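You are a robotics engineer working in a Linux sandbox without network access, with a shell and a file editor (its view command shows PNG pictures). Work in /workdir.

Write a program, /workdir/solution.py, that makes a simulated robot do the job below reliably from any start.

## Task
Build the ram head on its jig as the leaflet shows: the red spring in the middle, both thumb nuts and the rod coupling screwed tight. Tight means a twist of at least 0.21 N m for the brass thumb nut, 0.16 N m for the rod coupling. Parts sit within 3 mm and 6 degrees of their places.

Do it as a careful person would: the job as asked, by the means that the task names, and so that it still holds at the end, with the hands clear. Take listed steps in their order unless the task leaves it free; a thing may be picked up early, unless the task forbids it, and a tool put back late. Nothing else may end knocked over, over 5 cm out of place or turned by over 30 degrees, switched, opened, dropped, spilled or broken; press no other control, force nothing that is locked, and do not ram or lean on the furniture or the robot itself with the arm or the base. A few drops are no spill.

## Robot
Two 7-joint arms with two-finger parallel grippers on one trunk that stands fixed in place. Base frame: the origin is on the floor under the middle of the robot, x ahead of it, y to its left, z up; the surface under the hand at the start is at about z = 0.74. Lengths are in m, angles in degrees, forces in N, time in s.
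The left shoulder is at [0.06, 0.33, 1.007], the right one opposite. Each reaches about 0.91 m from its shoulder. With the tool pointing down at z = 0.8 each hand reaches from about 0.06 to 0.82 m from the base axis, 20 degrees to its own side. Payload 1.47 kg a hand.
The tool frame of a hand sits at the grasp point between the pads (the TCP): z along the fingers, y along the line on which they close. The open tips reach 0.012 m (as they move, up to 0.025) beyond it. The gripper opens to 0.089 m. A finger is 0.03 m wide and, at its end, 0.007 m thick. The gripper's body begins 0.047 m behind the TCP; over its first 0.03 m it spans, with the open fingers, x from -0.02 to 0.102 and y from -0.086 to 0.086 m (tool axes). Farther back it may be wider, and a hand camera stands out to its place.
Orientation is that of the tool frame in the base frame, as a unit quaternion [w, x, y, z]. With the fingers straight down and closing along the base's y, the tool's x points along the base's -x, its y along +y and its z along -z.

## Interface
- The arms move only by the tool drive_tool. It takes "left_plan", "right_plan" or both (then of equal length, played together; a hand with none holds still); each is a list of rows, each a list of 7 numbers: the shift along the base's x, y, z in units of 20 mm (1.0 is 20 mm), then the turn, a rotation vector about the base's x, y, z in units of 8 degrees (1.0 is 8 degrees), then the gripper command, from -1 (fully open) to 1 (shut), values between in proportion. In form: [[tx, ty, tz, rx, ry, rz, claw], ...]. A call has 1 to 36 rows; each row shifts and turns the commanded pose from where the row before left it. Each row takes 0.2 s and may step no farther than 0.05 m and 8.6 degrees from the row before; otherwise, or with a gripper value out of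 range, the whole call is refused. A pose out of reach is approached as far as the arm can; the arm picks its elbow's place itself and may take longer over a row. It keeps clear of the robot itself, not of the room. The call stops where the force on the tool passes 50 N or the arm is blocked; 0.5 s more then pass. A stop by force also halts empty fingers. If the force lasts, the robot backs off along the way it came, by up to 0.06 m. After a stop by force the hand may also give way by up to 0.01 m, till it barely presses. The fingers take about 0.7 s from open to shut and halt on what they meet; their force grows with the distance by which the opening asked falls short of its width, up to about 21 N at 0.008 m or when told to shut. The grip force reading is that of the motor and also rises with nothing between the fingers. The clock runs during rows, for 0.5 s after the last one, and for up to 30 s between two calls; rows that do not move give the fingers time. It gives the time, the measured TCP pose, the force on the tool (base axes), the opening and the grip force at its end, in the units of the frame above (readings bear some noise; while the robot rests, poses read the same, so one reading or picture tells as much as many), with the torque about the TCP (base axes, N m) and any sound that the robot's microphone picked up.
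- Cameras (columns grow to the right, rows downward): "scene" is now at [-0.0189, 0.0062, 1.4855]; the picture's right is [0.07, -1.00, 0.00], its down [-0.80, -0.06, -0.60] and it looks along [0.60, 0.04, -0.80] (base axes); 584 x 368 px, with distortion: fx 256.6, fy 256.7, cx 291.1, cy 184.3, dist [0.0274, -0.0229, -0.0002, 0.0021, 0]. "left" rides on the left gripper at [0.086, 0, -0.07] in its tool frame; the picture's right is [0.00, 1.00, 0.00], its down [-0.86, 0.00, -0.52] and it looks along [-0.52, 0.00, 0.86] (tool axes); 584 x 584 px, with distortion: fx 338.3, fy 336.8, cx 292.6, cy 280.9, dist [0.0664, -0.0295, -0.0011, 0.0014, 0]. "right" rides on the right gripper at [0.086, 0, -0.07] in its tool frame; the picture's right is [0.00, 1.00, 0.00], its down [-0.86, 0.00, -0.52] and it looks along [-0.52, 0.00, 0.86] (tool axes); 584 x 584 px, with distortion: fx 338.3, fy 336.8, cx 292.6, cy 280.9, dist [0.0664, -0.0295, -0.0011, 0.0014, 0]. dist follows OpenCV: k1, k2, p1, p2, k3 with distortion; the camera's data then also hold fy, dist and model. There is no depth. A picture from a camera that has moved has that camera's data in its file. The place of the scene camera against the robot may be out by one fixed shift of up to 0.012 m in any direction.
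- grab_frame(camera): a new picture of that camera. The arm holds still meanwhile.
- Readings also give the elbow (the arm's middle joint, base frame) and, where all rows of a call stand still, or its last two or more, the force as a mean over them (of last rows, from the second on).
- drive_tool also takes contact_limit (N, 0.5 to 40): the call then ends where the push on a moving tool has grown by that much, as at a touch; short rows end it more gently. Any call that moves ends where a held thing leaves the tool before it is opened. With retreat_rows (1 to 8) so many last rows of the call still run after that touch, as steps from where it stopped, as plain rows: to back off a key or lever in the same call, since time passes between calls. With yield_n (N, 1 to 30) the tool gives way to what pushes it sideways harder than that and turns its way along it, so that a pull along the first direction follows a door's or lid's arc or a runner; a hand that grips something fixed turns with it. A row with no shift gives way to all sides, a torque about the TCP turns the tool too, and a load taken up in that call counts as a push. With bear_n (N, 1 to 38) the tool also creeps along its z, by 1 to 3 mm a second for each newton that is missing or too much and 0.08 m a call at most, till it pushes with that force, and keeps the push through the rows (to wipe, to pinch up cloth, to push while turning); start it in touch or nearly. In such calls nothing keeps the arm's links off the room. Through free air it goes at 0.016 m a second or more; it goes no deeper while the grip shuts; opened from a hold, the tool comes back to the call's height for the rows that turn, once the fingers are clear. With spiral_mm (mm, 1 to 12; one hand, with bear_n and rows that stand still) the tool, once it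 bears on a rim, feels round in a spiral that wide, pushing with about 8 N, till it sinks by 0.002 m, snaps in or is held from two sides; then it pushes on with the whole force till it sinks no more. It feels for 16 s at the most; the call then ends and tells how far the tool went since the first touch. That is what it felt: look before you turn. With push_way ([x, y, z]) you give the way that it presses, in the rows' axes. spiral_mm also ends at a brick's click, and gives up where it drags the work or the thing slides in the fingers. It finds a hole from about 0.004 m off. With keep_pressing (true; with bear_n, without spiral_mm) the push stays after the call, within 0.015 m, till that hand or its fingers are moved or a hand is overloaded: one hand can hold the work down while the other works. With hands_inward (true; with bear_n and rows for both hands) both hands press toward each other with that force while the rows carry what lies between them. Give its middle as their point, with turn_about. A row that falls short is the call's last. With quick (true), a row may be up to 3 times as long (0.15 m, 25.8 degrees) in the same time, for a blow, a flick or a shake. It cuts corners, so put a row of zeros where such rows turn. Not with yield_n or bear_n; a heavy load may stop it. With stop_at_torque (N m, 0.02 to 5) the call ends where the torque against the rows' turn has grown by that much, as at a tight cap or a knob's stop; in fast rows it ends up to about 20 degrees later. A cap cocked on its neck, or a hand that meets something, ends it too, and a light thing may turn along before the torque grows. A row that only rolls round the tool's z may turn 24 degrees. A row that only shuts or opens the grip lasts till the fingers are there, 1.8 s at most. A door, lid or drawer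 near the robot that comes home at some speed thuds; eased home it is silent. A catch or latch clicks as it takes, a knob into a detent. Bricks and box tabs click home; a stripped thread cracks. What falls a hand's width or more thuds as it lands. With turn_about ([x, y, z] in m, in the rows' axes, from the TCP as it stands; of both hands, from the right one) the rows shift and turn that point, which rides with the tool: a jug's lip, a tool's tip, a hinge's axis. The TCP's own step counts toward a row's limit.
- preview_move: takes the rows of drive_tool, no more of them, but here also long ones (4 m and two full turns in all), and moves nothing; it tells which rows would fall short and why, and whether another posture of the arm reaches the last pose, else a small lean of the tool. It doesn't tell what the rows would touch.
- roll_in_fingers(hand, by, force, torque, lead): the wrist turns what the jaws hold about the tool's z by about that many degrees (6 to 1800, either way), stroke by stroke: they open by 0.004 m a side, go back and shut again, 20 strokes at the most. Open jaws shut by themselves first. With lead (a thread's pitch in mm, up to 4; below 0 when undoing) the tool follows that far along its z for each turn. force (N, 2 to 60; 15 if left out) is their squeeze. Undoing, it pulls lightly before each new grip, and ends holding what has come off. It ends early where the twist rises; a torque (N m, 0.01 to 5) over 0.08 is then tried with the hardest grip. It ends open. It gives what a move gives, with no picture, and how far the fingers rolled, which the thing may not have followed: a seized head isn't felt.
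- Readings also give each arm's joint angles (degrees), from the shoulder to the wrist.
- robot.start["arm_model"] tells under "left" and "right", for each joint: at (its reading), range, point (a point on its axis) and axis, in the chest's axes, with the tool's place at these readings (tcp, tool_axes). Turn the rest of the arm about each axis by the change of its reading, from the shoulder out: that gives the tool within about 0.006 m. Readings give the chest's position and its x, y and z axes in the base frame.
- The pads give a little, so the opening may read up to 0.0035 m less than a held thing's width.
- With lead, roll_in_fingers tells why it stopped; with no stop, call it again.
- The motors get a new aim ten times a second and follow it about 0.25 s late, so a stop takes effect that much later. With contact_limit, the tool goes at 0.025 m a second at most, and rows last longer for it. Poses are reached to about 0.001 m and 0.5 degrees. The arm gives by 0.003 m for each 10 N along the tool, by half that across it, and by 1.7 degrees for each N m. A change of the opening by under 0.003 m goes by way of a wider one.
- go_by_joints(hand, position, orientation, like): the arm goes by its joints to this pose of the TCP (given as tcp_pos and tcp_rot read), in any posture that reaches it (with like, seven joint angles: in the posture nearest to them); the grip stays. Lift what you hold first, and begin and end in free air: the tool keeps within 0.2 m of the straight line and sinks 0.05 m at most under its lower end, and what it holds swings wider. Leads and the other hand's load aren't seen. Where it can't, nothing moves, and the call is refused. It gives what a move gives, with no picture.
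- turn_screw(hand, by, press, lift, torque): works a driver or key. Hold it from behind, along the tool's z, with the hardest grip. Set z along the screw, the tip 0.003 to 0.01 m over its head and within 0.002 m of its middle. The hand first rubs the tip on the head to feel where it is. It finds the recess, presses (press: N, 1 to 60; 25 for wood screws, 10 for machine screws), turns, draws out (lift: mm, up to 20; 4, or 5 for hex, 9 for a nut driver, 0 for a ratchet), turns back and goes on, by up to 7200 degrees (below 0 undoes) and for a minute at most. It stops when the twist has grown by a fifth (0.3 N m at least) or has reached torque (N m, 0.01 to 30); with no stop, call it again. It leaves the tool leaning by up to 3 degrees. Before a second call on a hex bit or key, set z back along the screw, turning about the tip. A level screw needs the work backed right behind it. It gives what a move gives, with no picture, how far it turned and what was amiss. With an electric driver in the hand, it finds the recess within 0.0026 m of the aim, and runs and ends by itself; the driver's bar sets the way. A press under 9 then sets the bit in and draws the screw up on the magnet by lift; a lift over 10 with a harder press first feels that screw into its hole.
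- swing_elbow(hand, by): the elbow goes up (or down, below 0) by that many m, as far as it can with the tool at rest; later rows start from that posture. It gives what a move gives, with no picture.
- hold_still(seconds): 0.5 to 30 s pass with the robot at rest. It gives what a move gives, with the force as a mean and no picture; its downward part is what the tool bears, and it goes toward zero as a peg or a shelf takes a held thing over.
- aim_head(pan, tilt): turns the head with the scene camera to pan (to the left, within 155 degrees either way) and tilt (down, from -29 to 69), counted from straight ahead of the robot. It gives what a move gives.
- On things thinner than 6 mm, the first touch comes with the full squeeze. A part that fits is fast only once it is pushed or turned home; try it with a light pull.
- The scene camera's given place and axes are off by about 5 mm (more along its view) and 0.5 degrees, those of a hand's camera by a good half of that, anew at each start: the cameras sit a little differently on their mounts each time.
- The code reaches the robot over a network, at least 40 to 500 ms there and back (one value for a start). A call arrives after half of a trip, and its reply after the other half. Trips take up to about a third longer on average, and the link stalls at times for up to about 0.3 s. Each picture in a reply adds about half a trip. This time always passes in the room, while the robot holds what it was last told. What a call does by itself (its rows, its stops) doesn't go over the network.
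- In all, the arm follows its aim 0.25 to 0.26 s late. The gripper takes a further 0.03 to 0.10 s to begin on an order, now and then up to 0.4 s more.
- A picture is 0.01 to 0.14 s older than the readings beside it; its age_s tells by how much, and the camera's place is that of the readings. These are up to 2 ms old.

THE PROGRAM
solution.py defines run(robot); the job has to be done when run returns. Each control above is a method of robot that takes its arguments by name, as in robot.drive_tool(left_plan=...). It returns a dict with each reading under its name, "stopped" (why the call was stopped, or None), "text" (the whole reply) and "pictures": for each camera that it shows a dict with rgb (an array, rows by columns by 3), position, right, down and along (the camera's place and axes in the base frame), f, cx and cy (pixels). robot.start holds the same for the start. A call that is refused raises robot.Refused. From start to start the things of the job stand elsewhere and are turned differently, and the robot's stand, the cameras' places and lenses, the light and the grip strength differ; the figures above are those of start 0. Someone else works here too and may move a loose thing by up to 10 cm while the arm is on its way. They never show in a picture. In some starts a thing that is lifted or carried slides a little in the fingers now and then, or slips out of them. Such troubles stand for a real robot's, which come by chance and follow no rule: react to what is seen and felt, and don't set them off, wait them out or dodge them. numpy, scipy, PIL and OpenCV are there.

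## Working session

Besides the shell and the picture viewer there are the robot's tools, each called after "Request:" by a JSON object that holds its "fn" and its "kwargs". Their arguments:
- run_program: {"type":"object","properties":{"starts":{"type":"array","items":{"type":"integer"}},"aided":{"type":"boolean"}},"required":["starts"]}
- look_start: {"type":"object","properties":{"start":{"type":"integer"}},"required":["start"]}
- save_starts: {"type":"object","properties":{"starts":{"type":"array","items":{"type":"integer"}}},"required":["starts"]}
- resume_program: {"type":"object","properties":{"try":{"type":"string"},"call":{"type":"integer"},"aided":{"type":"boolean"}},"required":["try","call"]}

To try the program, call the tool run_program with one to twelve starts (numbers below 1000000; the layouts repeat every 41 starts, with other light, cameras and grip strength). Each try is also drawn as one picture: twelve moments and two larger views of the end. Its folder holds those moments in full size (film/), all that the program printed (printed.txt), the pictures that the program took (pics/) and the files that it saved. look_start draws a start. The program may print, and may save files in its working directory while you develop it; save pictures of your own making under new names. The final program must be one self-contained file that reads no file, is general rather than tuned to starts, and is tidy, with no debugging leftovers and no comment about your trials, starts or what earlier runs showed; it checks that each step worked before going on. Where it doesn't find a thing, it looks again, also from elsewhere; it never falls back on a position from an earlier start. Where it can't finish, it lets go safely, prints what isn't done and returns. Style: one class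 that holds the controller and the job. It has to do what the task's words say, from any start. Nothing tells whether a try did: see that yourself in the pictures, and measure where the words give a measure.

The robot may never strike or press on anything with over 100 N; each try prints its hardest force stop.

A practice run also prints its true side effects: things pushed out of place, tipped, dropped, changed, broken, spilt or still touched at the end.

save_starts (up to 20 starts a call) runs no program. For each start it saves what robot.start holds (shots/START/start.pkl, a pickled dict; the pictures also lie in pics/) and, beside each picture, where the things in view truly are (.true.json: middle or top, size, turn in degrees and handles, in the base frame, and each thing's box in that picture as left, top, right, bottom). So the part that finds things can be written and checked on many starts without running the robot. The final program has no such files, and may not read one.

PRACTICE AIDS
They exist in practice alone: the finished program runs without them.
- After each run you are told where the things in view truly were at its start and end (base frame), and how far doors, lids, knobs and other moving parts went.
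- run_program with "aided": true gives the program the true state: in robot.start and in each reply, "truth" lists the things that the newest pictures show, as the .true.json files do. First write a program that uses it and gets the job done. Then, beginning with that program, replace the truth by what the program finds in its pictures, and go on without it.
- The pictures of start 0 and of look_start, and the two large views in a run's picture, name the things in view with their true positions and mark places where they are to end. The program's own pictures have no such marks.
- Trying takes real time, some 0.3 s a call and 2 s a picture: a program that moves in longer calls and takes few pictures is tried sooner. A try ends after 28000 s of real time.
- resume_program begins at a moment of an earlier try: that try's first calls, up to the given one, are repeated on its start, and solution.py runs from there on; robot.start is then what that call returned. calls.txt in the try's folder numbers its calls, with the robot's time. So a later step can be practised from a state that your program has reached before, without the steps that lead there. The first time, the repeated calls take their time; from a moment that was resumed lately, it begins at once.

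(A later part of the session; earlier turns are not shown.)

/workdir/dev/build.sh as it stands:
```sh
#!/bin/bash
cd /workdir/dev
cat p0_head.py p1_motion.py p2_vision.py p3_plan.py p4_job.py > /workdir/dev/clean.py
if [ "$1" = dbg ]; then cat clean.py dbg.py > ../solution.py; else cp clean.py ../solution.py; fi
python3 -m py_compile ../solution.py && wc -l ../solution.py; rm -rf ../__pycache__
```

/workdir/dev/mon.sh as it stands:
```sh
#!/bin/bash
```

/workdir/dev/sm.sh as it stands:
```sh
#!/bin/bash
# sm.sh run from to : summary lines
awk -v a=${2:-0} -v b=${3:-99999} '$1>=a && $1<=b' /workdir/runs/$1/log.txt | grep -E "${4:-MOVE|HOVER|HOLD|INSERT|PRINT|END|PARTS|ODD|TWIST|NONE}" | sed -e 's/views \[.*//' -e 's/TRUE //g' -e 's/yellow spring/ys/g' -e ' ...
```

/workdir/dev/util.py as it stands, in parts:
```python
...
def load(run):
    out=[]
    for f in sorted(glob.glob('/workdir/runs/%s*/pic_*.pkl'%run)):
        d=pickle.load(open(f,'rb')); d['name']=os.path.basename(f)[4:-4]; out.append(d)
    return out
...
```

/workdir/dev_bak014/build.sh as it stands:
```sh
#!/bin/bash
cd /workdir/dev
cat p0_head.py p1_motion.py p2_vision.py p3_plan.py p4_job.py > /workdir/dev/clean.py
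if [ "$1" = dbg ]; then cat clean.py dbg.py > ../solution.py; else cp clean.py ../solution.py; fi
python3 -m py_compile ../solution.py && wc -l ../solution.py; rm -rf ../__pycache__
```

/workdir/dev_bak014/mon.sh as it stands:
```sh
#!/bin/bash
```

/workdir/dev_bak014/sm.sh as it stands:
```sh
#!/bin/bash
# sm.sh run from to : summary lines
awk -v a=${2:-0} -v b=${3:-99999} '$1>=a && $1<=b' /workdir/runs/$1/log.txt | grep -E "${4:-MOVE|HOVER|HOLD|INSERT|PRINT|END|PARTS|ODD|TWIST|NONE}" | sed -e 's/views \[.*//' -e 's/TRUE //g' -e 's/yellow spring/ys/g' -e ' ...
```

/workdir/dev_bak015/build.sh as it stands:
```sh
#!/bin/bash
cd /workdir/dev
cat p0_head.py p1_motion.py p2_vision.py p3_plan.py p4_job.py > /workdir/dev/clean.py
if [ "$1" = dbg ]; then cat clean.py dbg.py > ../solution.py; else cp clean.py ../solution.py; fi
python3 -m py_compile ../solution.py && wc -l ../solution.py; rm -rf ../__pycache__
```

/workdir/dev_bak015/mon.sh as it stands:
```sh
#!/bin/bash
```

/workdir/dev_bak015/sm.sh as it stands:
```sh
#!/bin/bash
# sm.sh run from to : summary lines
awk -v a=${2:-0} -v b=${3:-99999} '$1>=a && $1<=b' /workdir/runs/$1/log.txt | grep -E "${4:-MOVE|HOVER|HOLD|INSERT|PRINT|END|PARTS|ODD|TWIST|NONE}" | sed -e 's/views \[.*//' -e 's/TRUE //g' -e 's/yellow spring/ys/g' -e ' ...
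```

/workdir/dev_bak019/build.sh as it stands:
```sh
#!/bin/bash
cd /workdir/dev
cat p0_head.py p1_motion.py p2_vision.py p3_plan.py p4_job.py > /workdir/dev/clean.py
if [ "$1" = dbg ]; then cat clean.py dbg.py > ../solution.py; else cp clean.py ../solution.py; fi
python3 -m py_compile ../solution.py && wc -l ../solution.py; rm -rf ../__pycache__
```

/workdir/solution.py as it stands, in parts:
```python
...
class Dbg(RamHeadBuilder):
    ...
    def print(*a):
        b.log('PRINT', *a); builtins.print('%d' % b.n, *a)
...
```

View /workdir/runs/023_start30/film.png

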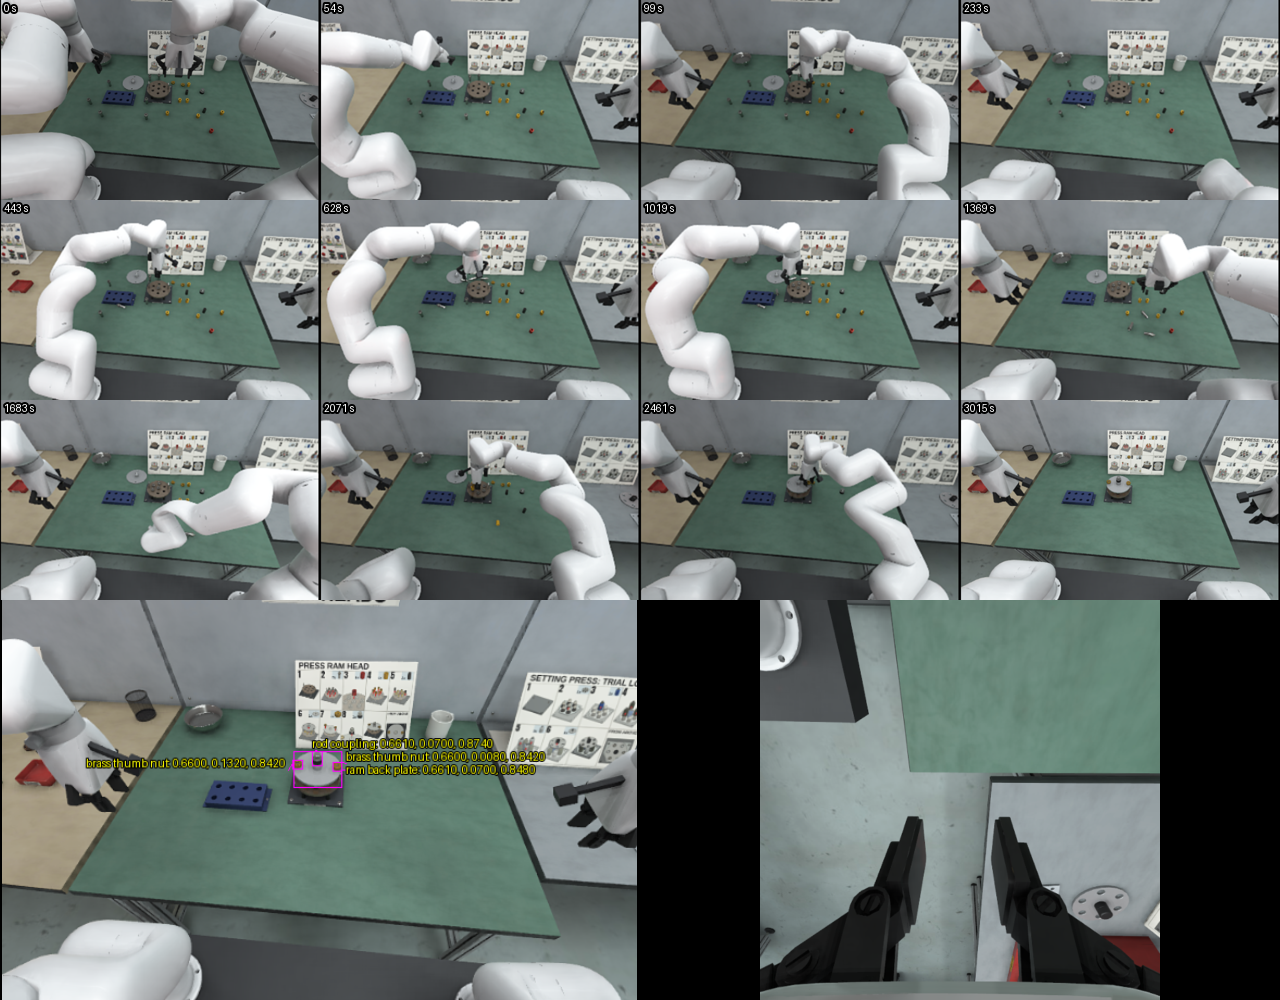

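```bash
cd /workdir/dev; cat mon.sh; python3 - <<'EOF'
import cv2, numpy as np
ims=[]
for n in ['022_start%d'%s for s in range(20,25)]+['023_start%d'%s for s in (26,27,28,29,213)]:
    im=cv2.imread('/workdir/runs/%s/film.png'%n)[600:1000,0:637]
    im=cv2.resize(im,None,fx=0.75,fy=0.75,interpolation=cv2.INTER_AREA)
    cv2.putText(im,n,(5,290),0,0.6,(0,0,255),2); ims.append(im)
ims+= [np.zeros_like(ims[0])]*2
cv2.imwrite('/tmp/ends_a.png',np.vstack([np.hstack(ims[i:i+3]) for i in range(0,12,3)]))
EOF
./sm.sh 023_start30 60 350 'MOVE|HOVER|PRINT|HUNT|cands' | cut -c1-200; ./sm.sh 023_start213 425 560 'MOVE|HOVER|PRINT|HOLD|HUNT|cands'
```

```text
#!/bin/bash
 65 103.7 MOVE punch #0 left SEAT cost 0.5 from [0.452 0.122 0.798] yaw 150 tilt 0 to [0.66 0.07 0.82] yaw 150 tilt 0 across 0 depth 12.0 (17s, real 309)
 70 145.5 HOVER punch score 0.81 col 1.00 shift [-0.3 0.1 0. ] 
 75 153.9 PRINT Setback: the part slipped out of the fingers
 124 249.7 HUNT punch [0.527 0.296 0.75 ] r 0.037 
 147 298.8 HUNT punch [0.66 0.07 0.803] r 0.120 
 156 343.9 HUNT punch [0.747 0.262 0.741] r 0.100 
 165 388.4 HUNT punch [0.59 0.326 0.75 ] r 0.130 
 165 388.4 cands 0.38 took [('punch', 0.6, 86, [0.526, 0.294, 0.751])] left [('punch', 0.6, 86, [0.526, 0.294, 0.751]), ('punch', 0.6, 86, [0.526, 0.294, 0.752]), ('punch', 0.6, 86, [0.526, 
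 165 388.4 MOVE punch #0 left SEAT cost 0.0 from [0.532 0.492 0.798] yaw 120 tilt 0 to [0.66 0.07 0.82] yaw 80 tilt 0 across 0 depth 12.0 (0s, real 703)
 168 421.2 HOVER punch score 0.81 col 1.00 shift [ 0.1 -0.2 0. ] 
 183 442.9 MOVE punch #1 left SEAT cost 0.3 from [0.702 0.419 0.798] yaw 110 tilt 3 to [0.701 0.071 0.82 ] yaw 100 tilt 3 across 0 depth 12.0 (2s, real 750)
 187 449.9 HOVER punch score 0.85 col 1.00 shift [-0. -0.4 0. ] 
 192 459.0 PRINT Setback: the part slipped out of the fingers
 242 546.8 HUNT punch [0.788 0.139 0.75 ] r 0.040 
 242 546.8 cands 0.6 took [('punch', 0.64, 86, [0.795, 0.125, 0.751])] left [('punch', 0.63, 86, [0.795, 0.125, 0.751]), ('punch', 0.58, 78, [0.794, 0.125, 0.755]), ('punch', 0.41, 54, [0.79
 251 574.6 HUNT punch [0.804 0.042 0.75 ] r 0.037 
 251 574.6 cands 0.6 took [('punch', 0.7, 86, [0.802, 0.041, 0.751])] left [('punch', 0.63, 86, [0.795, 0.125, 0.751]), ('punch', 0.6, 77, [0.801, 0.041, 0.755]), ('punch', 0.59, 77, [0.801,
 260 600.3 HUNT punch [0.527 0.295 0.75 ] r 0.036 
 260 600.3 cands 0.6 took [('punch', 0.61, 86, [0.526, 0.294, 0.751])] left [('punch', 0.63, 86, [0.795, 0.125, 0.751]), ('punch', 0.61, 86, [0.526, 0.294, 0.751]), ('punch', 0.6, 86, [0.526
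 283 645.5 HUNT punch [0.66 0.07 0.803] r 0.120 
 292 690.9 HUNT punch [0.815 0.25 0.741] r 0.100 
 301 735.6 HUNT punch [0.59 0.326 0.75 ] r 0.130 
 301 735.6 cands 0.38 took [('punch', 0.58, 74, [0.768, 0.186, 0.756])] left [('punch', 0.63, 86, [0.795, 0.125, 0.751]), ('punch', 0.61, 86, [0.526, 0.294, 0.751]), ('punch', 0.6, 86, [0.52
 301 735.6 MOVE punch #1 left SEAT cost 0.3 from [0.447 0.391 0.798] yaw 110 tilt 2 to [0.701 0.07 0.82 ] yaw 150 tilt 2 across 0 depth 12.0 (1s, real 1166)
 304 768.1 HOVER punch score 0.82 col 1.00 shift [-0. -0.7 0. ] 
 319 790.1 MOVE punch #2 left SEAT cost 0.0 from [0.568 0.137 0.798] yaw 150 tilt 0 to [0.681 0.106 0.82 ] yaw 150 tilt 0 across 0 depth 12.0 (0s, real 1204)
 323 794.3 HOVER punch score 0.89 col 1.00 shift [ 0.1 -0.2 0. ] 
 338 814.1 MOVE punch #3 left stop 74>86 w22 p14 cost 2.6 from [0.767 0.202 0.783] yaw 93 tilt 5 to [ 0.393 -0.024 0.774] yaw 60 tilt 17 across 0 depth 2.0 (6s, real 1234)
 341 823.5 HOVER punch score 0.60 col 1.00 shift [-0. -0.3 0. ] 
 346 832.4 PRINT Setback: the part slipped out of the fingers
 427 941.9 HOVER thumb nut score 1.15 col 1.00 shift [ 0.1 -0.2 0. ] 
 431 950.6 PRINT Setback: the part slipped out of the fingers
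 469 1011.3 MOVE thumb nut #18 right SEAT cost 1.7 from [ 0.809 -0.375 0.773] yaw -180 tilt 12 to [ 0.656 -0.02 0.868] yaw -150 tilt 12 across 0 depth 3.5 (0s, real 1246)
 473 1032.1 HOVER thumb nut score 0.96 col 1.00 shift [1.8 0.1 0. ] 
 473 1032.1 MOVE thumb nut #18 right stop 180>105 w27 p14 cost 4.6 from [ 0.803 -0.379 0.772] yaw -160 tilt 55 to [0.471 0.018 0.773] yaw -120 tilt -20 across -14 depth 1.0 (0s, real 1259)
 478 1039.0 HOVER thumb nut score 1.01 col 1.00 shift [-0.2 0.1 0. ] 
 486 1054.2 HOLD thumb nut score 0.44/0.50 d [-0.7 -0. 0. ] a 5.7 prior 
 490 1062.4 MOVE thumb nut #18 left stop 90>15 w27 p14 cost 4.4 from [ 0.453 -0.012 0.774] yaw 60 tilt -20 to [ 0.47 -0.068 0.772] yaw 50 tilt 55 across -6 depth 2.0 (1s, real 1291)
 494 1072.7 HOVER thumb nut score 0.03 col 0.00 shift [-2.1 -6.4 0. ] 
 494 1072.7 PRINT Setback: the thumb nut is not where it was seen
 541 1161.2 HUNT thumb nut [0.436 0.017 0.75 ] r 0.032 
 541 1161.2 cands 0.6 took [('thumb', 0.83, 90, [0.437, 0.019, 0.755])] left [('thumb', 0.56, 90, [0.435, 0.014, 0.755]), ('thumb', 0.53, 36, [0.436, 0.014, 0.753]), ('thumb', 0.52, 0, [0.43
 541 1161.2 cands 0.38 took [] left [('thumb', 0.56, 90, [0.435, 0.014, 0.755]), ('thumb', 0.53, 36, [0.436, 0.014, 0.753]), ('thumb', 0.52, 0, [0.437, 0.016, 0.749])]
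 541 1161.2 MOVE thumb nut #18 left stop 90>15 w27 p14 cost 4.7 from [0.429 0.005 0.774] yaw 61 tilt -20 to [0.468 0.013 0.772] yaw 60 tilt 55 across -6 depth 2.0 (1s, real 1388)
 545 1177.0 HOVER thumb nut score 0.96 col 1.00 shift [-0.2 -0.6 0. ] 
 553 1191.4 HOLD thumb nut score 0.76/0.76 d [ 0.1 -0. 2. ] a -1.5 prior 
 557 1199.1 MOVE thumb nut #18 left SEAT cost 0.4 from [0.46 0. 0.772] yaw 80 tilt 1 to [ 0.66 -0.017 0.867] yaw 100 tilt 1 across 0 depth 5.0 (0s, real 1418)
```

View /tmp/ends_a.png

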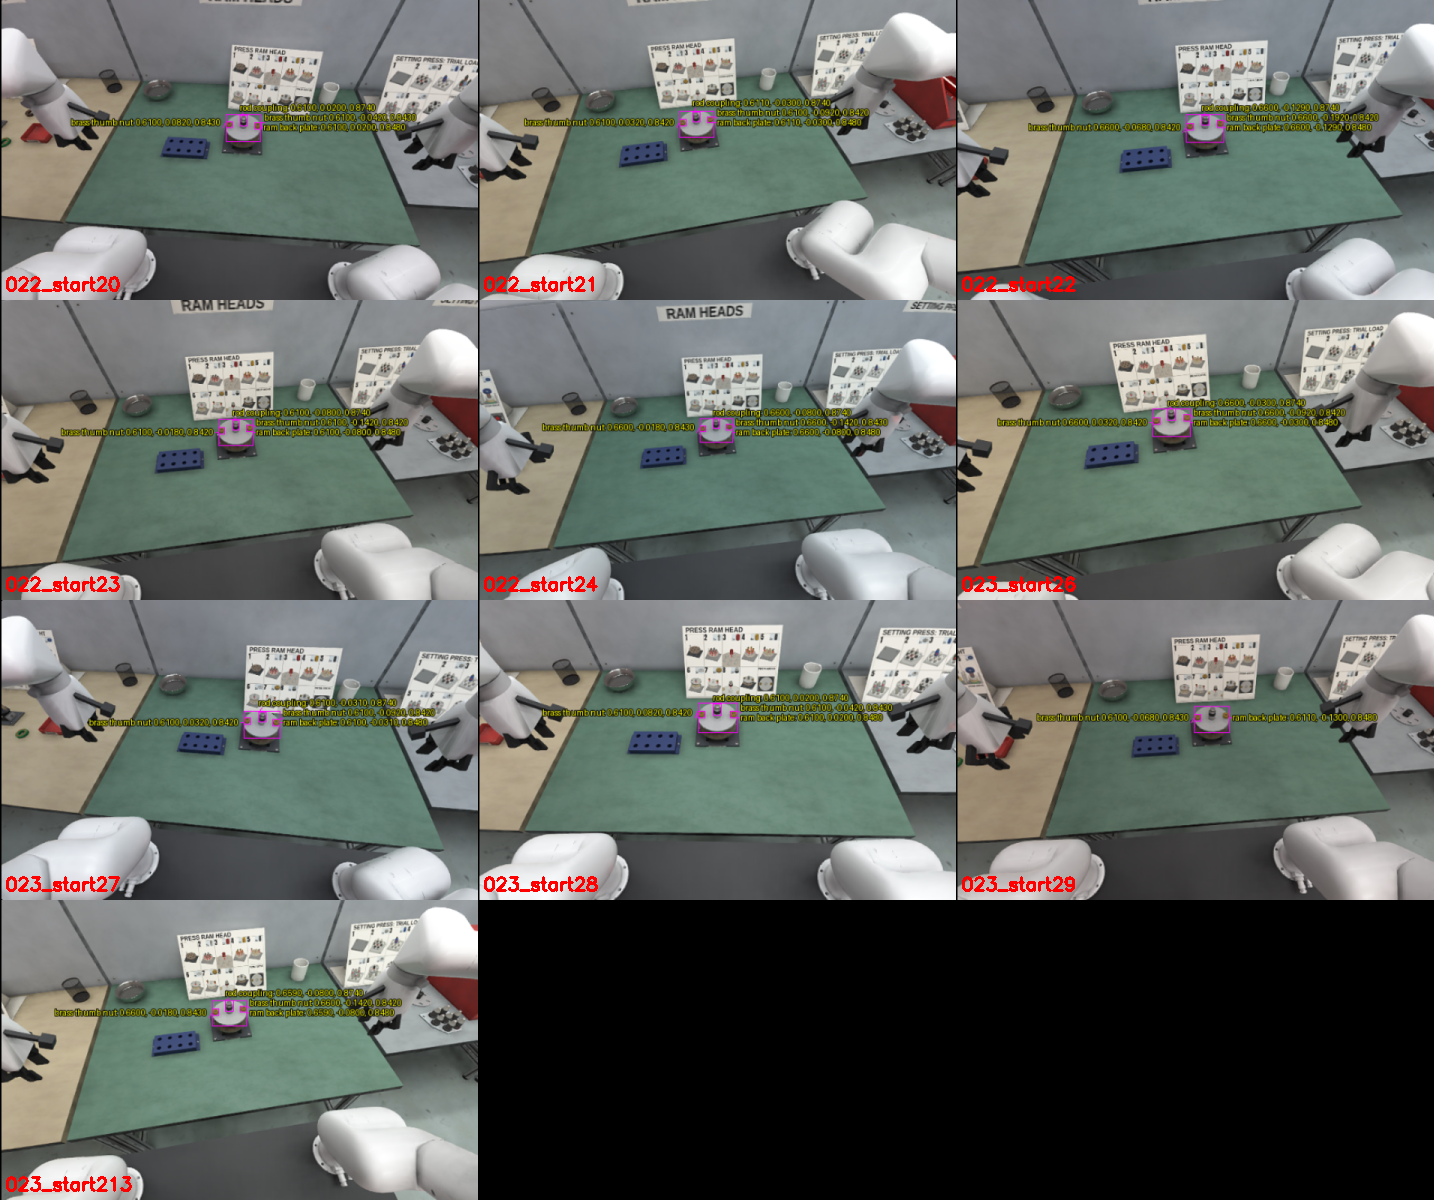

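```bash
cd /workdir/dev; (nohup ./mon.sh >/dev/null 2>&1 &); cat dt.sh; for a in "71 75" "188 192" "342 346" "571 577" "871 876" "1048 1054"; do ./dt.sh 023_start30 $a 230; echo; done; ./dt.sh 023_start213 428 431 230; ./dt.sh 022_start25 85 89 230
```

```text
#!/bin/bash
awk -v a=$2 -v b=$3 '$1>=a && $1<=b' /workdir/runs/$1/log.txt | grep -v -E '   part| look |SEEN' | sed -e 's/TRUE //g' -e 's/yellow spring/ys/g' -e 's/ram //g' -e "s/{'contact_limit': \([0-9]*\)}/cl\1/" -e 's/stopped in row//' -e 's/the force on the tool changed.*/touch/' -e 's/, / /g' -e 's/  */ /g' | cut -c1-${4:-230}
 71 148.1 . drive left 3 cl6 [0.4527 0.1236 0.817 ] [150. -0.2 0.3] gap 0.0353 F [-0.3 -0.7 0.1] J [9 10 19 133 -4 38 1] E [0.15 0.3 1.28] 
 72 149.4 . drive left 1 cl6 [0.4519 0.122 0.7991] [149.9 0.1 -0. ] gap 0.0353 F [0.5 -0.5 -0.2] J [10 12 18 134 -6 35 3] E [0.16 0.3 1.29] 
 73 150.3 . drive left 1 [0.4517 0.1219 0.7992] [149.9 0.1 -0. ] gap 0.0215 F [-0.2 -0.3 -0.1] J [10 12 18 134 -6 35 3] E [0.16 0.3 1.29] 
 74 151.8 . drive left 4 [0.4508 0.123 0.8693] [149.9 0.1 -0. ] foot [-209.4 53.2 70.1] gap 0.0215 F [-0.5 0.4 -1.8] J [9 3 19 131 -1 46 -1] E [0.12 0.3 1.3 ] 
 75 153.9 . drive left 6 [0.6594 0.0695 0.9237] [150. -0.1 0.1] gap 0.0 F [0.1 0.6 0.1] J [14 41 15 67 -10 73 -2] E [0.28 0.26 1.19] STOP 6 (left hand): the held thing left the tool; the commanded pose is now the measured one 
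 75 153.9 PRINT Setback: the part slipped out of the fingers

 188 452.4 . drive left 3 cl6 [0.7039 0.4178 0.8178] [110. 2.7 -0.2] gap 0.0356 F [-0.4 0.4 0.7] J [-22 45 19 78 -13 58 -72] E [0.29 0.41 1.18] 
 189 453.7 . drive left 1 cl6 [0.7027 0.4183 0.7986] [110.1 3. 0.4] gap 0.0356 F [-0.1 0.4 -0.4] J [-22 47 19 79 -13 56 -72] E [0.3 0.41 1.17] 
 190 454.8 . drive left 1 [0.7026 0.4184 0.7988] [110.1 3. 0.4] gap 0.0216 F [-0.1 -0.3 -0.5] J [-22 47 19 79 -13 56 -72] E [0.3 0.41 1.17] 
 191 456.3 . drive left 4 [0.7026 0.4171 0.8691] [110.1 2.9 0.6] foot [ 42.4 346.1 70.3] gap 0.0216 F [-0.5 -0.3 -1.0] J [-22 42 20 75 -11 65 -72] E [0.28 0.4 1.19] 
 192 459.0 . drive left 10 [0.7015 0.074 0.9237] [99.6 3.1 -0.2] gap 0.0 F [-0.1 0.0 0.1] J [10 51 23 52 -16 78 -53] E [0.31 0.27 1.15] 
 192 459.0 PRINT Setback: the part slipped out of the fingers

 342 826.5 . drive left 3 cl6 [0.7664 0.2031 0.802 ] [92.4 5.3 0.2] gap 0.0355 F [0.6 -0.1 0.7] J [-2 68 28 42 -22 73 -72] E [0.35 0.32 1.07] 
 343 827.8 . drive left 1 cl6 [0.7659 0.2021 0.7843] [92.8 5.2 -0.4] gap 0.0355 F [0.5 -0.7 0.8] J [-3 68 28 45 -22 69 -71] E [0.35 0.32 1.07] 
 344 828.9 . drive left 1 [0.7659 0.2021 0.7844] [92.9 5.2 -0.4] gap 0.0217 F [-0.4 -0.3 0.8] J [-3 68 28 45 -22 69 -71] E [0.35 0.32 1.07] 
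 345 831.2 . drive left 6 [0.7646 0.2012 0.8943] [92.9 4.9 -0.2] foot [107.1 86.6 116.6] gap 0.0217 F [0.2 0.4 -1.4] J [4 67 21 26 -15 87 -74] E [0.35 0.29 1.07] 
 346 832.4 . drive left 12 [0.7105 0.1683 0.8929] [87.9 6.7 -0.5] gap 0.0001 F [-0.7 -0.5 -0.3] J [0 45 19 67 -8 68 -76] E [0.3 0.31 1.18] STOP 4 (left hand): the held thing left the tool; the commanded pose is now the measured on
 346 832.4 PRINT Setback: the part slipped out of the fingers

 571 1348.8 . drive right 2 [ 0.386 -0.0212 0.8408] [-22.7 -34.5 0.1] gap 0.0356 F [-0.9 -0.3 0.0] J [27 7 29 136 -57 46 -57] E [ 0.12 -0.27 1.29] 
 573 1349.9 HOVER punch score 0.80 col 1.00 shift [ 0.1 -0.2 0. ] 
 574 1353.5 . drive right 3 cl6 [ 0.3872 -0.0216 0.7956] [-22.7 -34.5 0.1] gap 0.0356 F [0.4 -0.1 -0.5] J [28 15 27 135 -66 45 -48] E [ 0.15 -0.25 1.28] 
 575 1354.8 . drive right 2 cl6 [ 0.3869 -0.0195 0.7729] [-21.9 -34.7 -0.5] gap 0.0356 F [0.0 0.0 0.1] J [29 19 26 134 -71 45 -45] E [ 0.18 -0.24 1.27] 
 576 1355.8 . drive right 1 [ 0.3868 -0.0199 0.7728] [-22. -34.8 -0.5] gap 0.0215 F [0.8 -0.2 -0.3] J [29 19 26 134 -71 45 -45] E [ 0.17 -0.24 1.27] 
 577 1357.8 . drive right 5 [ 0.3881 -0.0214 0.8712] [-21.9 -34.7 -0.5] gap 0.0 F [0.1 0.2 0.4] J [26 3 30 136 -52 48 -64] E [ 0.1 -0.28 1.3 ] STOP 5 (right hand): the held thing left the tool; the commanded pose is now the measur
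 577 1357.8 PRINT Setback: the part slipped out of the fingers

 871 1965.7 HOVER ys score 1.22 col 1.00 shift [-0.6 -1.3 0. ] 
 872 1968.2 . drive left 3 cl6 [ 0.492 -0.1785 0.792 ] [140. 3.1 0.4] gap 0.0336 F [-0.6 -0.6 -0.7] J [42 48 11 77 -11 53 15] E [0.24 0.16 1.16] 
 873 1969.6 . drive left 1 cl6 [ 0.4924 -0.1799 0.7737] [140. 2.7 -0. ] gap 0.0336 F [-0.1 -0.3 -0.5] J [42 51 11 76 -11 52 16] E [0.24 0.15 1.15] 
 874 1970.8 . drive left 1 [ 0.4923 -0.1799 0.7736] [139.9 2.7 -0. ] gap 0.0193 F [-0.1 0.2 0.8] J [42 51 11 76 -11 52 16] E [0.24 0.15 1.15] 
 875 1972.4 . drive left 5 [ 0.4912 -0.181 0.8569] [140. 2.8 0.1] foot [-168.3 -251.5 83.3] gap 0.0193 F [0.1 0.6 -0.2] J [42 44 12 73 -10 61 15] E [0.23 0.16 1.18] 
 876 1974.5 . drive left 8 [0.6201 0.0694 0.8974] [159.7 2.9 -0.1] gap 0.0 F [0.8 -0.2 -0.5] J [21 30 6 89 -4 59 7] E [0.24 0.26 1.23] 
 876 1974.5 PRINT Setback: the part slipped out of the fingers

1048 2262.6 . drive left 1 cl8 [0.811 0.2514 0.8459] [172.7 12.2 0.1] gap 0.0412 F [0.1 -0.5 -0.7] J [3 60 7 49 -6 59 1] E [0.34 0.31 1.11] 
1050 2263.7 HOVER back plate score 1.10 col 0.92 shift [-0. -0.6 0. ] 
1051 2266.5 . drive left 3 cl6 [0.8102 0.2511 0.8 ] [172.7 12.2 0.1] gap 0.0412 F [-0.6 0.8 -0.5] J [3 63 7 52 -6 54 1] E [0.34 0.31 1.09] 
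1052 2267.8 . drive left 2 cl6 [0.812 0.2501 0.7787] [172.7 12.1 -0.3] gap 0.0412 F [0.2 0.6 -0.4] J [3 66 6 50 -7 53 2] E [0.35 0.31 1.08] 
1053 2268.8 . drive left 1 [0.8122 0.2501 0.7791] [172.7 12.1 -0.3] gap 0.0277 F [1.1 -0.3 -0.4] J [3 66 6 50 -7 53 1] E [0.35 0.31 1.08] 
1054 2270.9 . drive left 6 [0.8105 0.2476 0.8983] [172.6 12.4 -0.5] gap 0.0 F [-0.4 -0.7 0.4] J [4 58 6 44 -6 66 1] E [0.33 0.31 1.12] STOP 6 (left hand): the held thing left the tool; the commanded pose is now the measured one 
1054 2270.9 PRINT Setback: the part slipped out of the fingers

 428 945.1 . drive right 3 cl6 [ 0.7873 -0.3457 0.7942] [-150. 7.1 0.2] gap 0.0409 F [1.4 -0.5 -0.4] J [-5 61 6 53 -2 59 -32] E [ 0.34 -0.35 1.1 ] 
 429 946.8 . drive right 2 cl6 [ 0.788 -0.3468 0.7724] [-150. 7.2 0.1] gap 0.0409 F [-0.1 -0.2 0.2] J [-5 63 6 53 -2 57 -32] E [ 0.34 -0.35 1.09] 
 430 948.3 . drive right 1 [ 0.7877 -0.3471 0.7723] [-150. 6.8 -0.1] gap 0.027 F [-0.2 0.5 0.5] J [-5 64 6 52 -2 59 -32] E [ 0.34 -0.35 1.09] 
 431 950.6 . drive right 7 [ 0.7876 -0.348 0.8845] [-150.1 7. 0.1] gap 0.0 F [0.3 0.3 0.0] J [-5 58 6 45 -2 72 -32] E [ 0.34 -0.35 1.12] STOP 7 (right hand): the held thing left the tool; the commanded pose is now the measured one
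 431 950.6 PRINT Setback: the part slipped out of the fingers
 85 178.5 HOVER punch score 0.79 col 1.00 shift [0.1 0.2 0. ] 
 86 181.5 . drive right 3 cl6 [0.4889 0.0889 0.8178] [-10.1 1.8 0.1] gap 0.0357 F [-0.1 -0.3 -0.5] J [1 54 60 90 -48 66 -99] E [ 0.31 -0.28 1.16] 
 87 183.1 . drive right 2 cl6 [0.4866 0.0883 0.7989] [-10.1 1.8 0.1] gap 0.0357 F [-0.2 0.1 0.6] J [1 55 58 91 -49 64 -98] E [ 0.31 -0.28 1.15] 
 88 184.3 . drive right 1 [0.4865 0.0885 0.7992] [-10.1 1.8 0.1] gap 0.0216 F [0.1 -1.2 -0.2] J [1 55 58 91 -49 64 -98] E [ 0.31 -0.28 1.15] 
 89 186.8 . drive right 5 [0.4859 0.088 0.8803] [-10.1 1.8 0.1] gap 0.0001 F [-0.7 -0.3 0.3] J [-1 48 63 88 -42 72 -101] E [ 0.3 -0.28 1.19] STOP 5 (right hand): the held thing left the tool; the commanded pose is now the measured
 89 186.8 PRINT Setback: the part slipped out of the fingers
```

```bash
cd /workdir/dev; cp -r /workdir/dev /workdir/dev_bak023; ./build.sh; cd ..; grep -n -i -E 'truth|pickle|open\(|debug|dbg|FORCE =|start [0-9]|trial run|TODO' solution.py; awk 'length>110' solution.py | wc -l; grep -c '^class ' solution.py; grep -n 'print(' solution.py; python3 -m pyflakes solution.py 2>&1 | head; python3 - <<'EOF'
import ast,re
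src=open('/workdir/solution.py').read(); t=ast.parse(src)
names=[n.name for n in ast.walk(t) if isinstance(n,ast.FunctionDef)]
for n in t.body:
    if isinstance(n,ast.Assign): names+=[x.id for tg in n.targets for x in ast.walk(tg) if isinstance(x,ast.Name)]
print('unused:',[n for n in names if len(re.findall(r'\b%s\b'%n,src))<2])
EOF
md5sum solution.py
```

```text
1688 ../solution.py
0
1
1656:            print(f"Setback: {trouble}")
1680:            print("Not done: the jig and the back plate could not be located, so nothing was built.")
1682:            print(f"Not done: {', '.join(left)}.")
1684:            print("The ram head is built.")
python3.13: No module named pyflakes
unused: ['run', '__init__']
32b04e4bf46b2d5985a144b2e37b5cf5  solution.py
```

Request:
{"fn": "run_program", "kwargs": {"starts": [31,32,33,34,35]}}

```text
start 31: the program ran to its end; ended at 1222 s after 500 calls; force stops 0; side effects: none; picture: runs/024_start31/film.png
truly, at the start (base frame, m): ram punch middle [0.338, 0.221, 0.77], turned -73.0 degrees; red spring middle [0.447, -0.274, 0.752], turned 36.0 degrees; ram punch middle [0.443, 0.389, 0.77], turned 64.0 degrees; yellow spring middle [0.471, -0.373, 0.752], turned -82.0 degrees; ram punch middle [0.454, -0.014, 0.77], turned -156.0 degrees; yellow spring middle [0.595, -0.201, 0.752], turned -73.0 degrees; ram punch middle [0.575, -0.142, 0.77], turned -46.0 degrees; yellow spring middle [0.549, -0.201, 0.752], turned -117.0 degrees; ram punch middle [0.777, -0.024, 0.77], turned -119.0 degrees; yellow spring middle [0.686, -0.182, 0.752], turned 78.0 degrees; ram punch middle [0.735, 0.063, 0.77], turned 65.0 degrees; yellow spring middle [0.53, -0.148, 0.752], turned -92.0 degrees; ram punch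 middle [0.426, 0.085, 0.77], turned -73.0 degrees; yellow spring middle [0.588, -0.285, 0.752], turned -66.0 degrees; ram back plate middle [0.708, 0.238, 0.76], turned 163.0 degrees; spacer sleeve middle [0.35, -0.299, 0.758], turned -59.0 degrees
truly, at the end (base frame, m): ram back plate middle [0.609, -0.03, 0.848], turned 90.0 degrees; spacer sleeve middle [0.611, -0.092, 0.81], turned -135.0 degrees; brass thumb nut middle [0.61, 0.032, 0.843], turned 124.0 degrees; brass thumb nut middle [0.61, -0.092, 0.842], turned -73.0 degrees; rod coupling middle [0.609, -0.03, 0.874], turned 4.0 degrees
The ram head is built.

start 32: the program ran to its end; ended at 1363 s after 608 calls; force stops 0; side effects: none; picture: runs/024_start32/film.png
truly, at the start (base frame, m): ram punch middle [0.705, 0.319, 0.77], turned -98.0 degrees; red spring middle [0.496, -0.27, 0.752], turned -63.0 degrees; ram punch middle [0.517, -0.07, 0.77], turned 176.0 degrees; yellow spring middle [0.593, -0.405, 0.752], turned -86.0 degrees; ram punch middle [0.643, 0.381, 0.77], turned 8.0 degrees; yellow spring middle [0.614, -0.192, 0.752], turned -98.0 degrees; ram punch middle [0.513, -0.127, 0.77], turned -151.0 degrees; yellow spring middle [0.621, -0.257, 0.752], turned -83.0 degrees; ram punch middle [0.53, 0.411, 0.77], turned 139.0 degrees; yellow spring middle [0.751, -0.272, 0.752], turned -66.0 degrees; ram punch middle [0.537, 0.041, 0.77], turned 83.0 degrees; yellow spring middle [0.567, -0.208, 0.752], turned -118.0 degrees; ram punch middle [0.464, 0.219, 0.77], turned -117.0 degrees; yellow spring middle [0.676, -0.16, 0.752], turned -118.0 degrees; ram back plate middle [0.761, 0.169, 0.76], turned 11.0 degrees; spacer sleeve middle [0.807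, -0.3, 0.758], turned 115.0 degrees
truly, at the end (base frame, m): ram back plate middle [0.66, -0.03, 0.848], turned -90.0 degrees; spacer sleeve middle [0.661, -0.092, 0.81], turned -144.0 degrees; brass thumb nut middle [0.66, -0.092, 0.842], turned -114.0 degrees; brass thumb nut middle [0.66, 0.032, 0.842], turned -65.0 degrees; rod coupling middle [0.66, -0.03, 0.874], turned -81.0 degrees
Setback: the fingers did not shut on the yellow spring
Setback: the part slipped out of the fingers
The ram head is built.

start 33: the program ran to its end; ended at 1202 s after 497 calls; force stops 0; side effects: none; picture: runs/024_start33/film.png
truly, at the start (base frame, m): ram punch middle [0.385, 0.005, 0.77], turned -124.0 degrees; red spring middle [0.425, -0.237, 0.752], turned -93.0 degrees; ram punch middle [0.548, 0.101, 0.77], turned -162.0 degrees; yellow spring middle [0.521, -0.327, 0.752], turned -102.0 degrees; ram punch middle [0.714, 0.096, 0.77], turned 174.0 degrees; yellow spring middle [0.648, -0.183, 0.752], turned -170.0 degrees; ram punch middle [0.478, -0.079, 0.77], turned 162.0 degrees; yellow spring middle [0.489, -0.147, 0.752], turned -84.0 degrees; ram punch middle [0.487, 0.021, 0.77], turned -177.0 degrees; yellow spring middle [0.607, -0.208, 0.752], turned -60.0 degrees; ram punch middle [0.439, 0.081, 0.77], turned 137.0 degrees; yellow spring middle [0.56, -0.156, 0.752], turned -67.0 degrees; ram punch middle [0.749, -0.007, 0.77], turned -45.0 degrees; yellow spring middle [0.553, -0.284, 0.752], turned -54.0 degrees; ram back plate middle [0.71, 0.238, 0.76], turned 32.0 degrees; spacer sleeve middle [0.395, -0.168, 0.758], turned -154.0 degrees
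truly, at the end (base frame, m): ram back plate middle [0.61, -0.03, 0.848], turned 91.0 degrees; brass thumb nut middle [0.61, 0.032, 0.843], turned -133.0 degrees; brass thumb nut middle [0.61, -0.092, 0.843], turned -129.0 degrees; rod coupling middle [0.61, -0.03, 0.874], turned 154.0 degrees
The ram head is built.

start 34: the program ran to its end; ended at 1821 s after 669 calls; force stops 0; side effects: none; picture: runs/024_start34/film.png
truly, at the start (base frame, m): ram punch middle [0.565, 0.437, 0.77], turned -145.0 degrees; red spring middle [0.427, -0.158, 0.752], turned -121.0 degrees; ram punch middle [0.504, 0.071, 0.77], turned -29.0 degrees; yellow spring middle [0.657, -0.22, 0.752], turned -71.0 degrees; ram punch middle [0.482, -0.074, 0.77], turned 128.0 degrees; yellow spring middle [0.533, 0.017, 0.752], turned -58.0 degrees; ram punch middle [0.515, 0.278, 0.77], turned -151.0 degrees; yellow spring middle [0.538, -0.058, 0.752], turned -75.0 degrees; ram punch middle [0.635, 0.424, 0.774], turned 57.0 degrees; yellow spring middle [0.6, -0.146, 0.752], turned -110.0 degrees; ram punch middle [0.432, 0.101, 0.77], turned 35.0 degrees; yellow spring middle [0.674, -0.096, 0.752], turned -94.0 degrees; ram punch middle [0.68, 0.239, 0.77], turned 82.0 degrees; yellow spring middle [0.546, -0.11, 0.752], turned -118.0 degrees; ram back plate middle [0.815, 0.367, 0.76], turned -175.0 degrees; spacer sleeve middle [0.674, -0.061, 0.758], turned 93.0 degrees
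truly, at the end (base frame, m): ram back plate middle [0.66, 0.071, 0.848], turned 90.0 degrees; brass thumb nut middle [0.66, 0.008, 0.842], turned -144.0 degrees; brass thumb nut middle [0.66, 0.132, 0.842], turned -105.0 degrees; rod coupling middle [0.66, 0.071, 0.874], turned -32.0 degrees
Setback: the part slid down to a thinner section
Setback: the part slipped out of the fingers
Setback: the part slipped out of the fingers
The ram head is built.

start 35: the program ran to its end; ended at 2445 s after 1074 calls; force stops 0; side effects: none; picture: runs/024_start35/film.png
truly, at the start (base frame, m): ram punch middle [0.524, 0.046, 0.77], turned 76.0 degrees; red spring middle [0.442, -0.12, 0.752], turned -73.0 degrees; ram punch middle [0.527, 0.124, 0.77], turned -162.0 degrees; yellow spring middle [0.512, -0.267, 0.752], turned -100.0 degrees; ram punch middle [0.503, 0.348, 0.77], turned 170.0 degrees; yellow spring middle [0.626, -0.06, 0.752], turned -120.0 degrees; ram punch middle [0.558, 0.178, 0.77], turned -146.0 degrees; yellow spring middle [0.647, -0.145, 0.752], turned -96.0 degrees; ram punch middle [0.495, 0.284, 0.77], turned -137.0 degrees; yellow spring middle [0.715, -0.151, 0.752], turned -110.0 degrees; ram punch middle [0.706, 0.446, 0.77], turned -146.0 degrees; yellow spring middle [0.486, -0.044, 0.752], turned -81.0 degrees; ram punch middle [0.593, 0.484, 0.77], turned 33.0 degrees; yellow spring middle [0.606, -0.174, 0.752], turned 95.0 degrees; ram back plate middle [0.763, 0.319, 0.76], turned -76.0 degrees; spacer sleeve middle [0.771, 0.18, 0.758], turned 5.0 degrees
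truly, at the end (base frame, m): ram back plate middle [0.66, 0.07, 0.848], turned -90.0 degrees; brass thumb nut middle [0.66, 0.132, 0.843], turned 23.0 degrees; brass thumb nut middle [0.66, 0.008, 0.843], turned -113.0 degrees; rod coupling middle [0.66, 0.07, 0.874], turned -130.0 degrees
Setback: the part slipped out of the fingers
Setback: the part slipped out of the fingers
Setback: the part slipped out of the fingers
Setback: the part slipped out of the fingers
Setback: the part slipped out of the fingers
Setback: the thumb nut is not where it was seen
The ram head is built.
```

```bash
cd /workdir/dev; ls ../runs/024_start34; head -3 ../runs/024_start34/calls.txt | cut -c1-300; grep -n -i 'roll_in' -A6 ../runs/024_start34/calls.txt | tail -24 | cut -c1-260; cat > ends.py <<'EOF'
import cv2, numpy as np, sys
ims=[]
for n in sys.argv[1:]:
    im=cv2.imread('/workdir/runs/%s/film.png'%n)[600:1000,0:637].copy()
    cv2.putText(im,n,(5,390),0,0.6,(0,0,255),2); ims.append(im)
while len(ims)%2: ims.append(np.zeros_like(ims[0]))
cv2.imwrite('/tmp/ends_b.png',np.vstack([np.hstack(ims[i:i+2]) for i in range(0,len(ims),2)]))
EOF
python3 ends.py 024_start3{1,2,3,4,5}
```

```text
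calls.txt
film
film.png
pics
printed.txt
solution.py
1 3.3 s drive_tool
2 5.2 s go_by_joints
3 11.2 s drive_tool
--
619:619 1476.2 s roll_in_fingers
620-620 1478.1 s drive_tool
621:621 1544.1 s roll_in_fingers
622-622 1545.9 s drive_tool
623:623 1583.0 s roll_in_fingers
624-624 1584.6 s drive_tool
625-625 1585.8 s drive_tool
626-626 1587.1 s drive_tool
627-627 1588.3 s drive_tool
628-628 1589.7 s drive_tool
629-629 1591.2 s drive_tool
--
654:654 1709.2 s roll_in_fingers
655-655 1710.5 s drive_tool
656:656 1776.3 s roll_in_fingers
657-657 1777.5 s drive_tool
658:658 1804.1 s roll_in_fingers
659-659 1805.5 s drive_tool
660-660 1806.7 s drive_tool
661-661 1808.0 s drive_tool
662-662 1809.2 s drive_tool
663-663 1810.6 s drive_tool
664-664 1812.0 s drive_tool
```

View /tmp/ends_b.png

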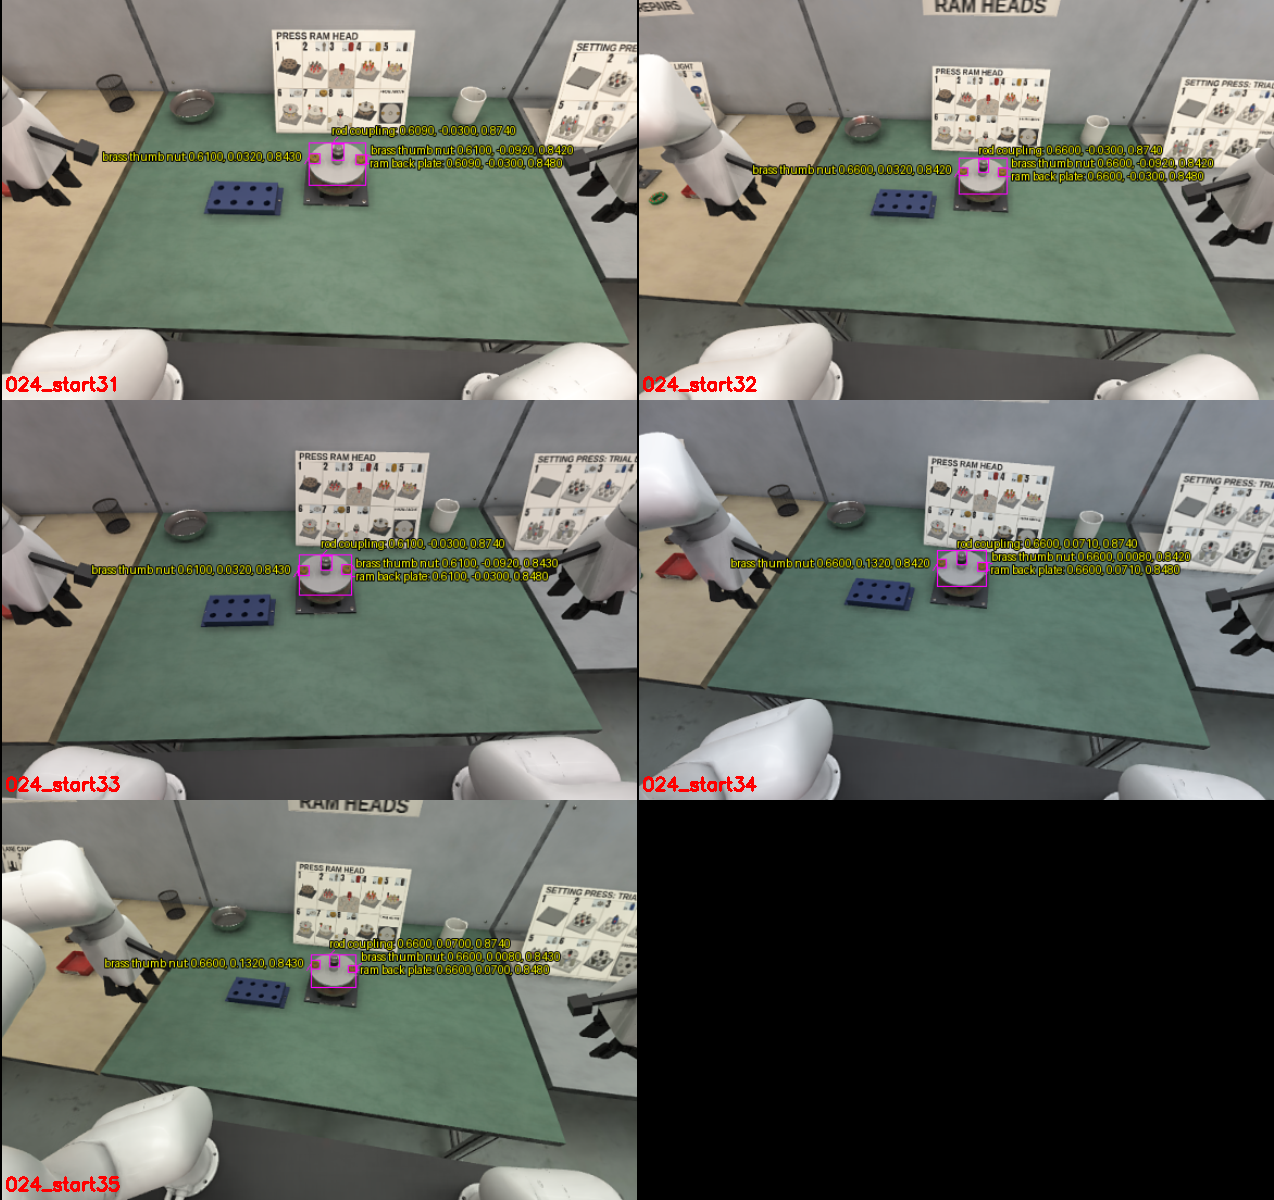

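```bash
cd /workdir/dev; cat > inner.py <<'EOF'
import cv2, numpy as np, sys, glob, json
ims=[]
for arg in sys.argv[1:]:
    n,x,y=arg.split(','); P=np.array([float(x),float(y),0.827])
    pics=sorted(glob.glob('/workdir/runs/%s/pics/*.png'%n),key=lambda p:int(p.split('/')[-1].split('_')[0]))
    best=None
    for p in pics[::-1]:
        if 'scene' in p: continue
        c=json.load(open(p[:-4]+'.json')); d=P-c['position']; z=d@c['along']
        if not 0.05<z<0.24: continue
        u,v=c['cx']+c['f']*(d@c['right'])/z, c['cy']+c['f']*(d@c['down'])/z
        r=int(c['f']*0.09/z)
        if not (90<u<494 and 90<v<494): continue
        im=cv2.getRectSubPix(cv2.imread(p),(2*r,2*r),(u,v)); im=cv2.resize(im,(300,300))
        b,g,rr=np.moveaxis(im.astype(int),-1,0)
        if ((rr>b+60)&(g>b+35)).mean()>0.035: best=im; break
    cv2.putText(best,n[4:]+' '+p.split('/')[-1][:3],(5,290),0,0.55,(0,0,255),2); ims.append(best)
cv2.imwrite('/tmp/inner.png',np.hstack(ims))
EOF
python3 inner.py 024_start31,0.61,-0.03 024_start32,0.66,-0.03 024_start33,0.61,-0.03 024_start34,0.66,0.07 024_start35,0.66,0.07
```

```text
(no output)
```

View /tmp/inner.png

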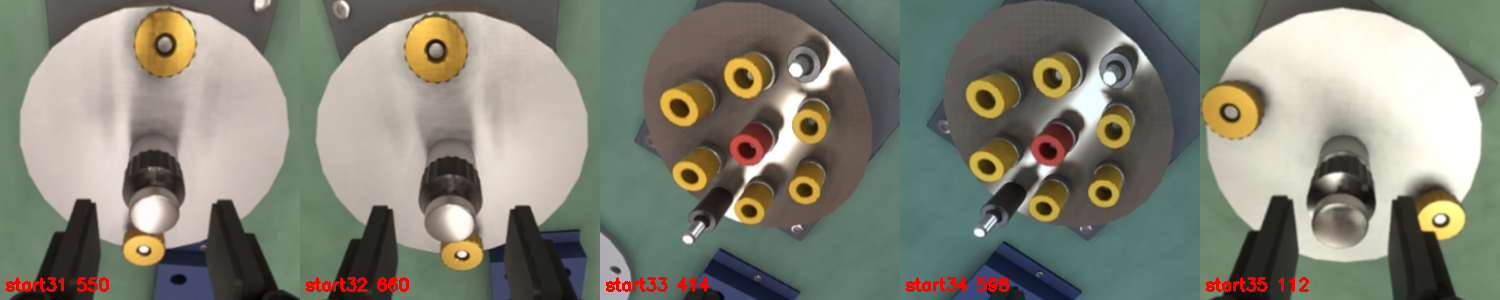

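```bash
cd /workdir/dev; sed -i 's/mean()>0.035: best=im/mean()>0.035 and ((rr>g+60)\&(abs(g-b)<20)).mean()>0.004: best=im/' inner.py; python3 inner.py 024_start31,0.61,-0.03 024_start32,0.66,-0.03 024_start35,0.66,0.07
```

```text
(no output)
```

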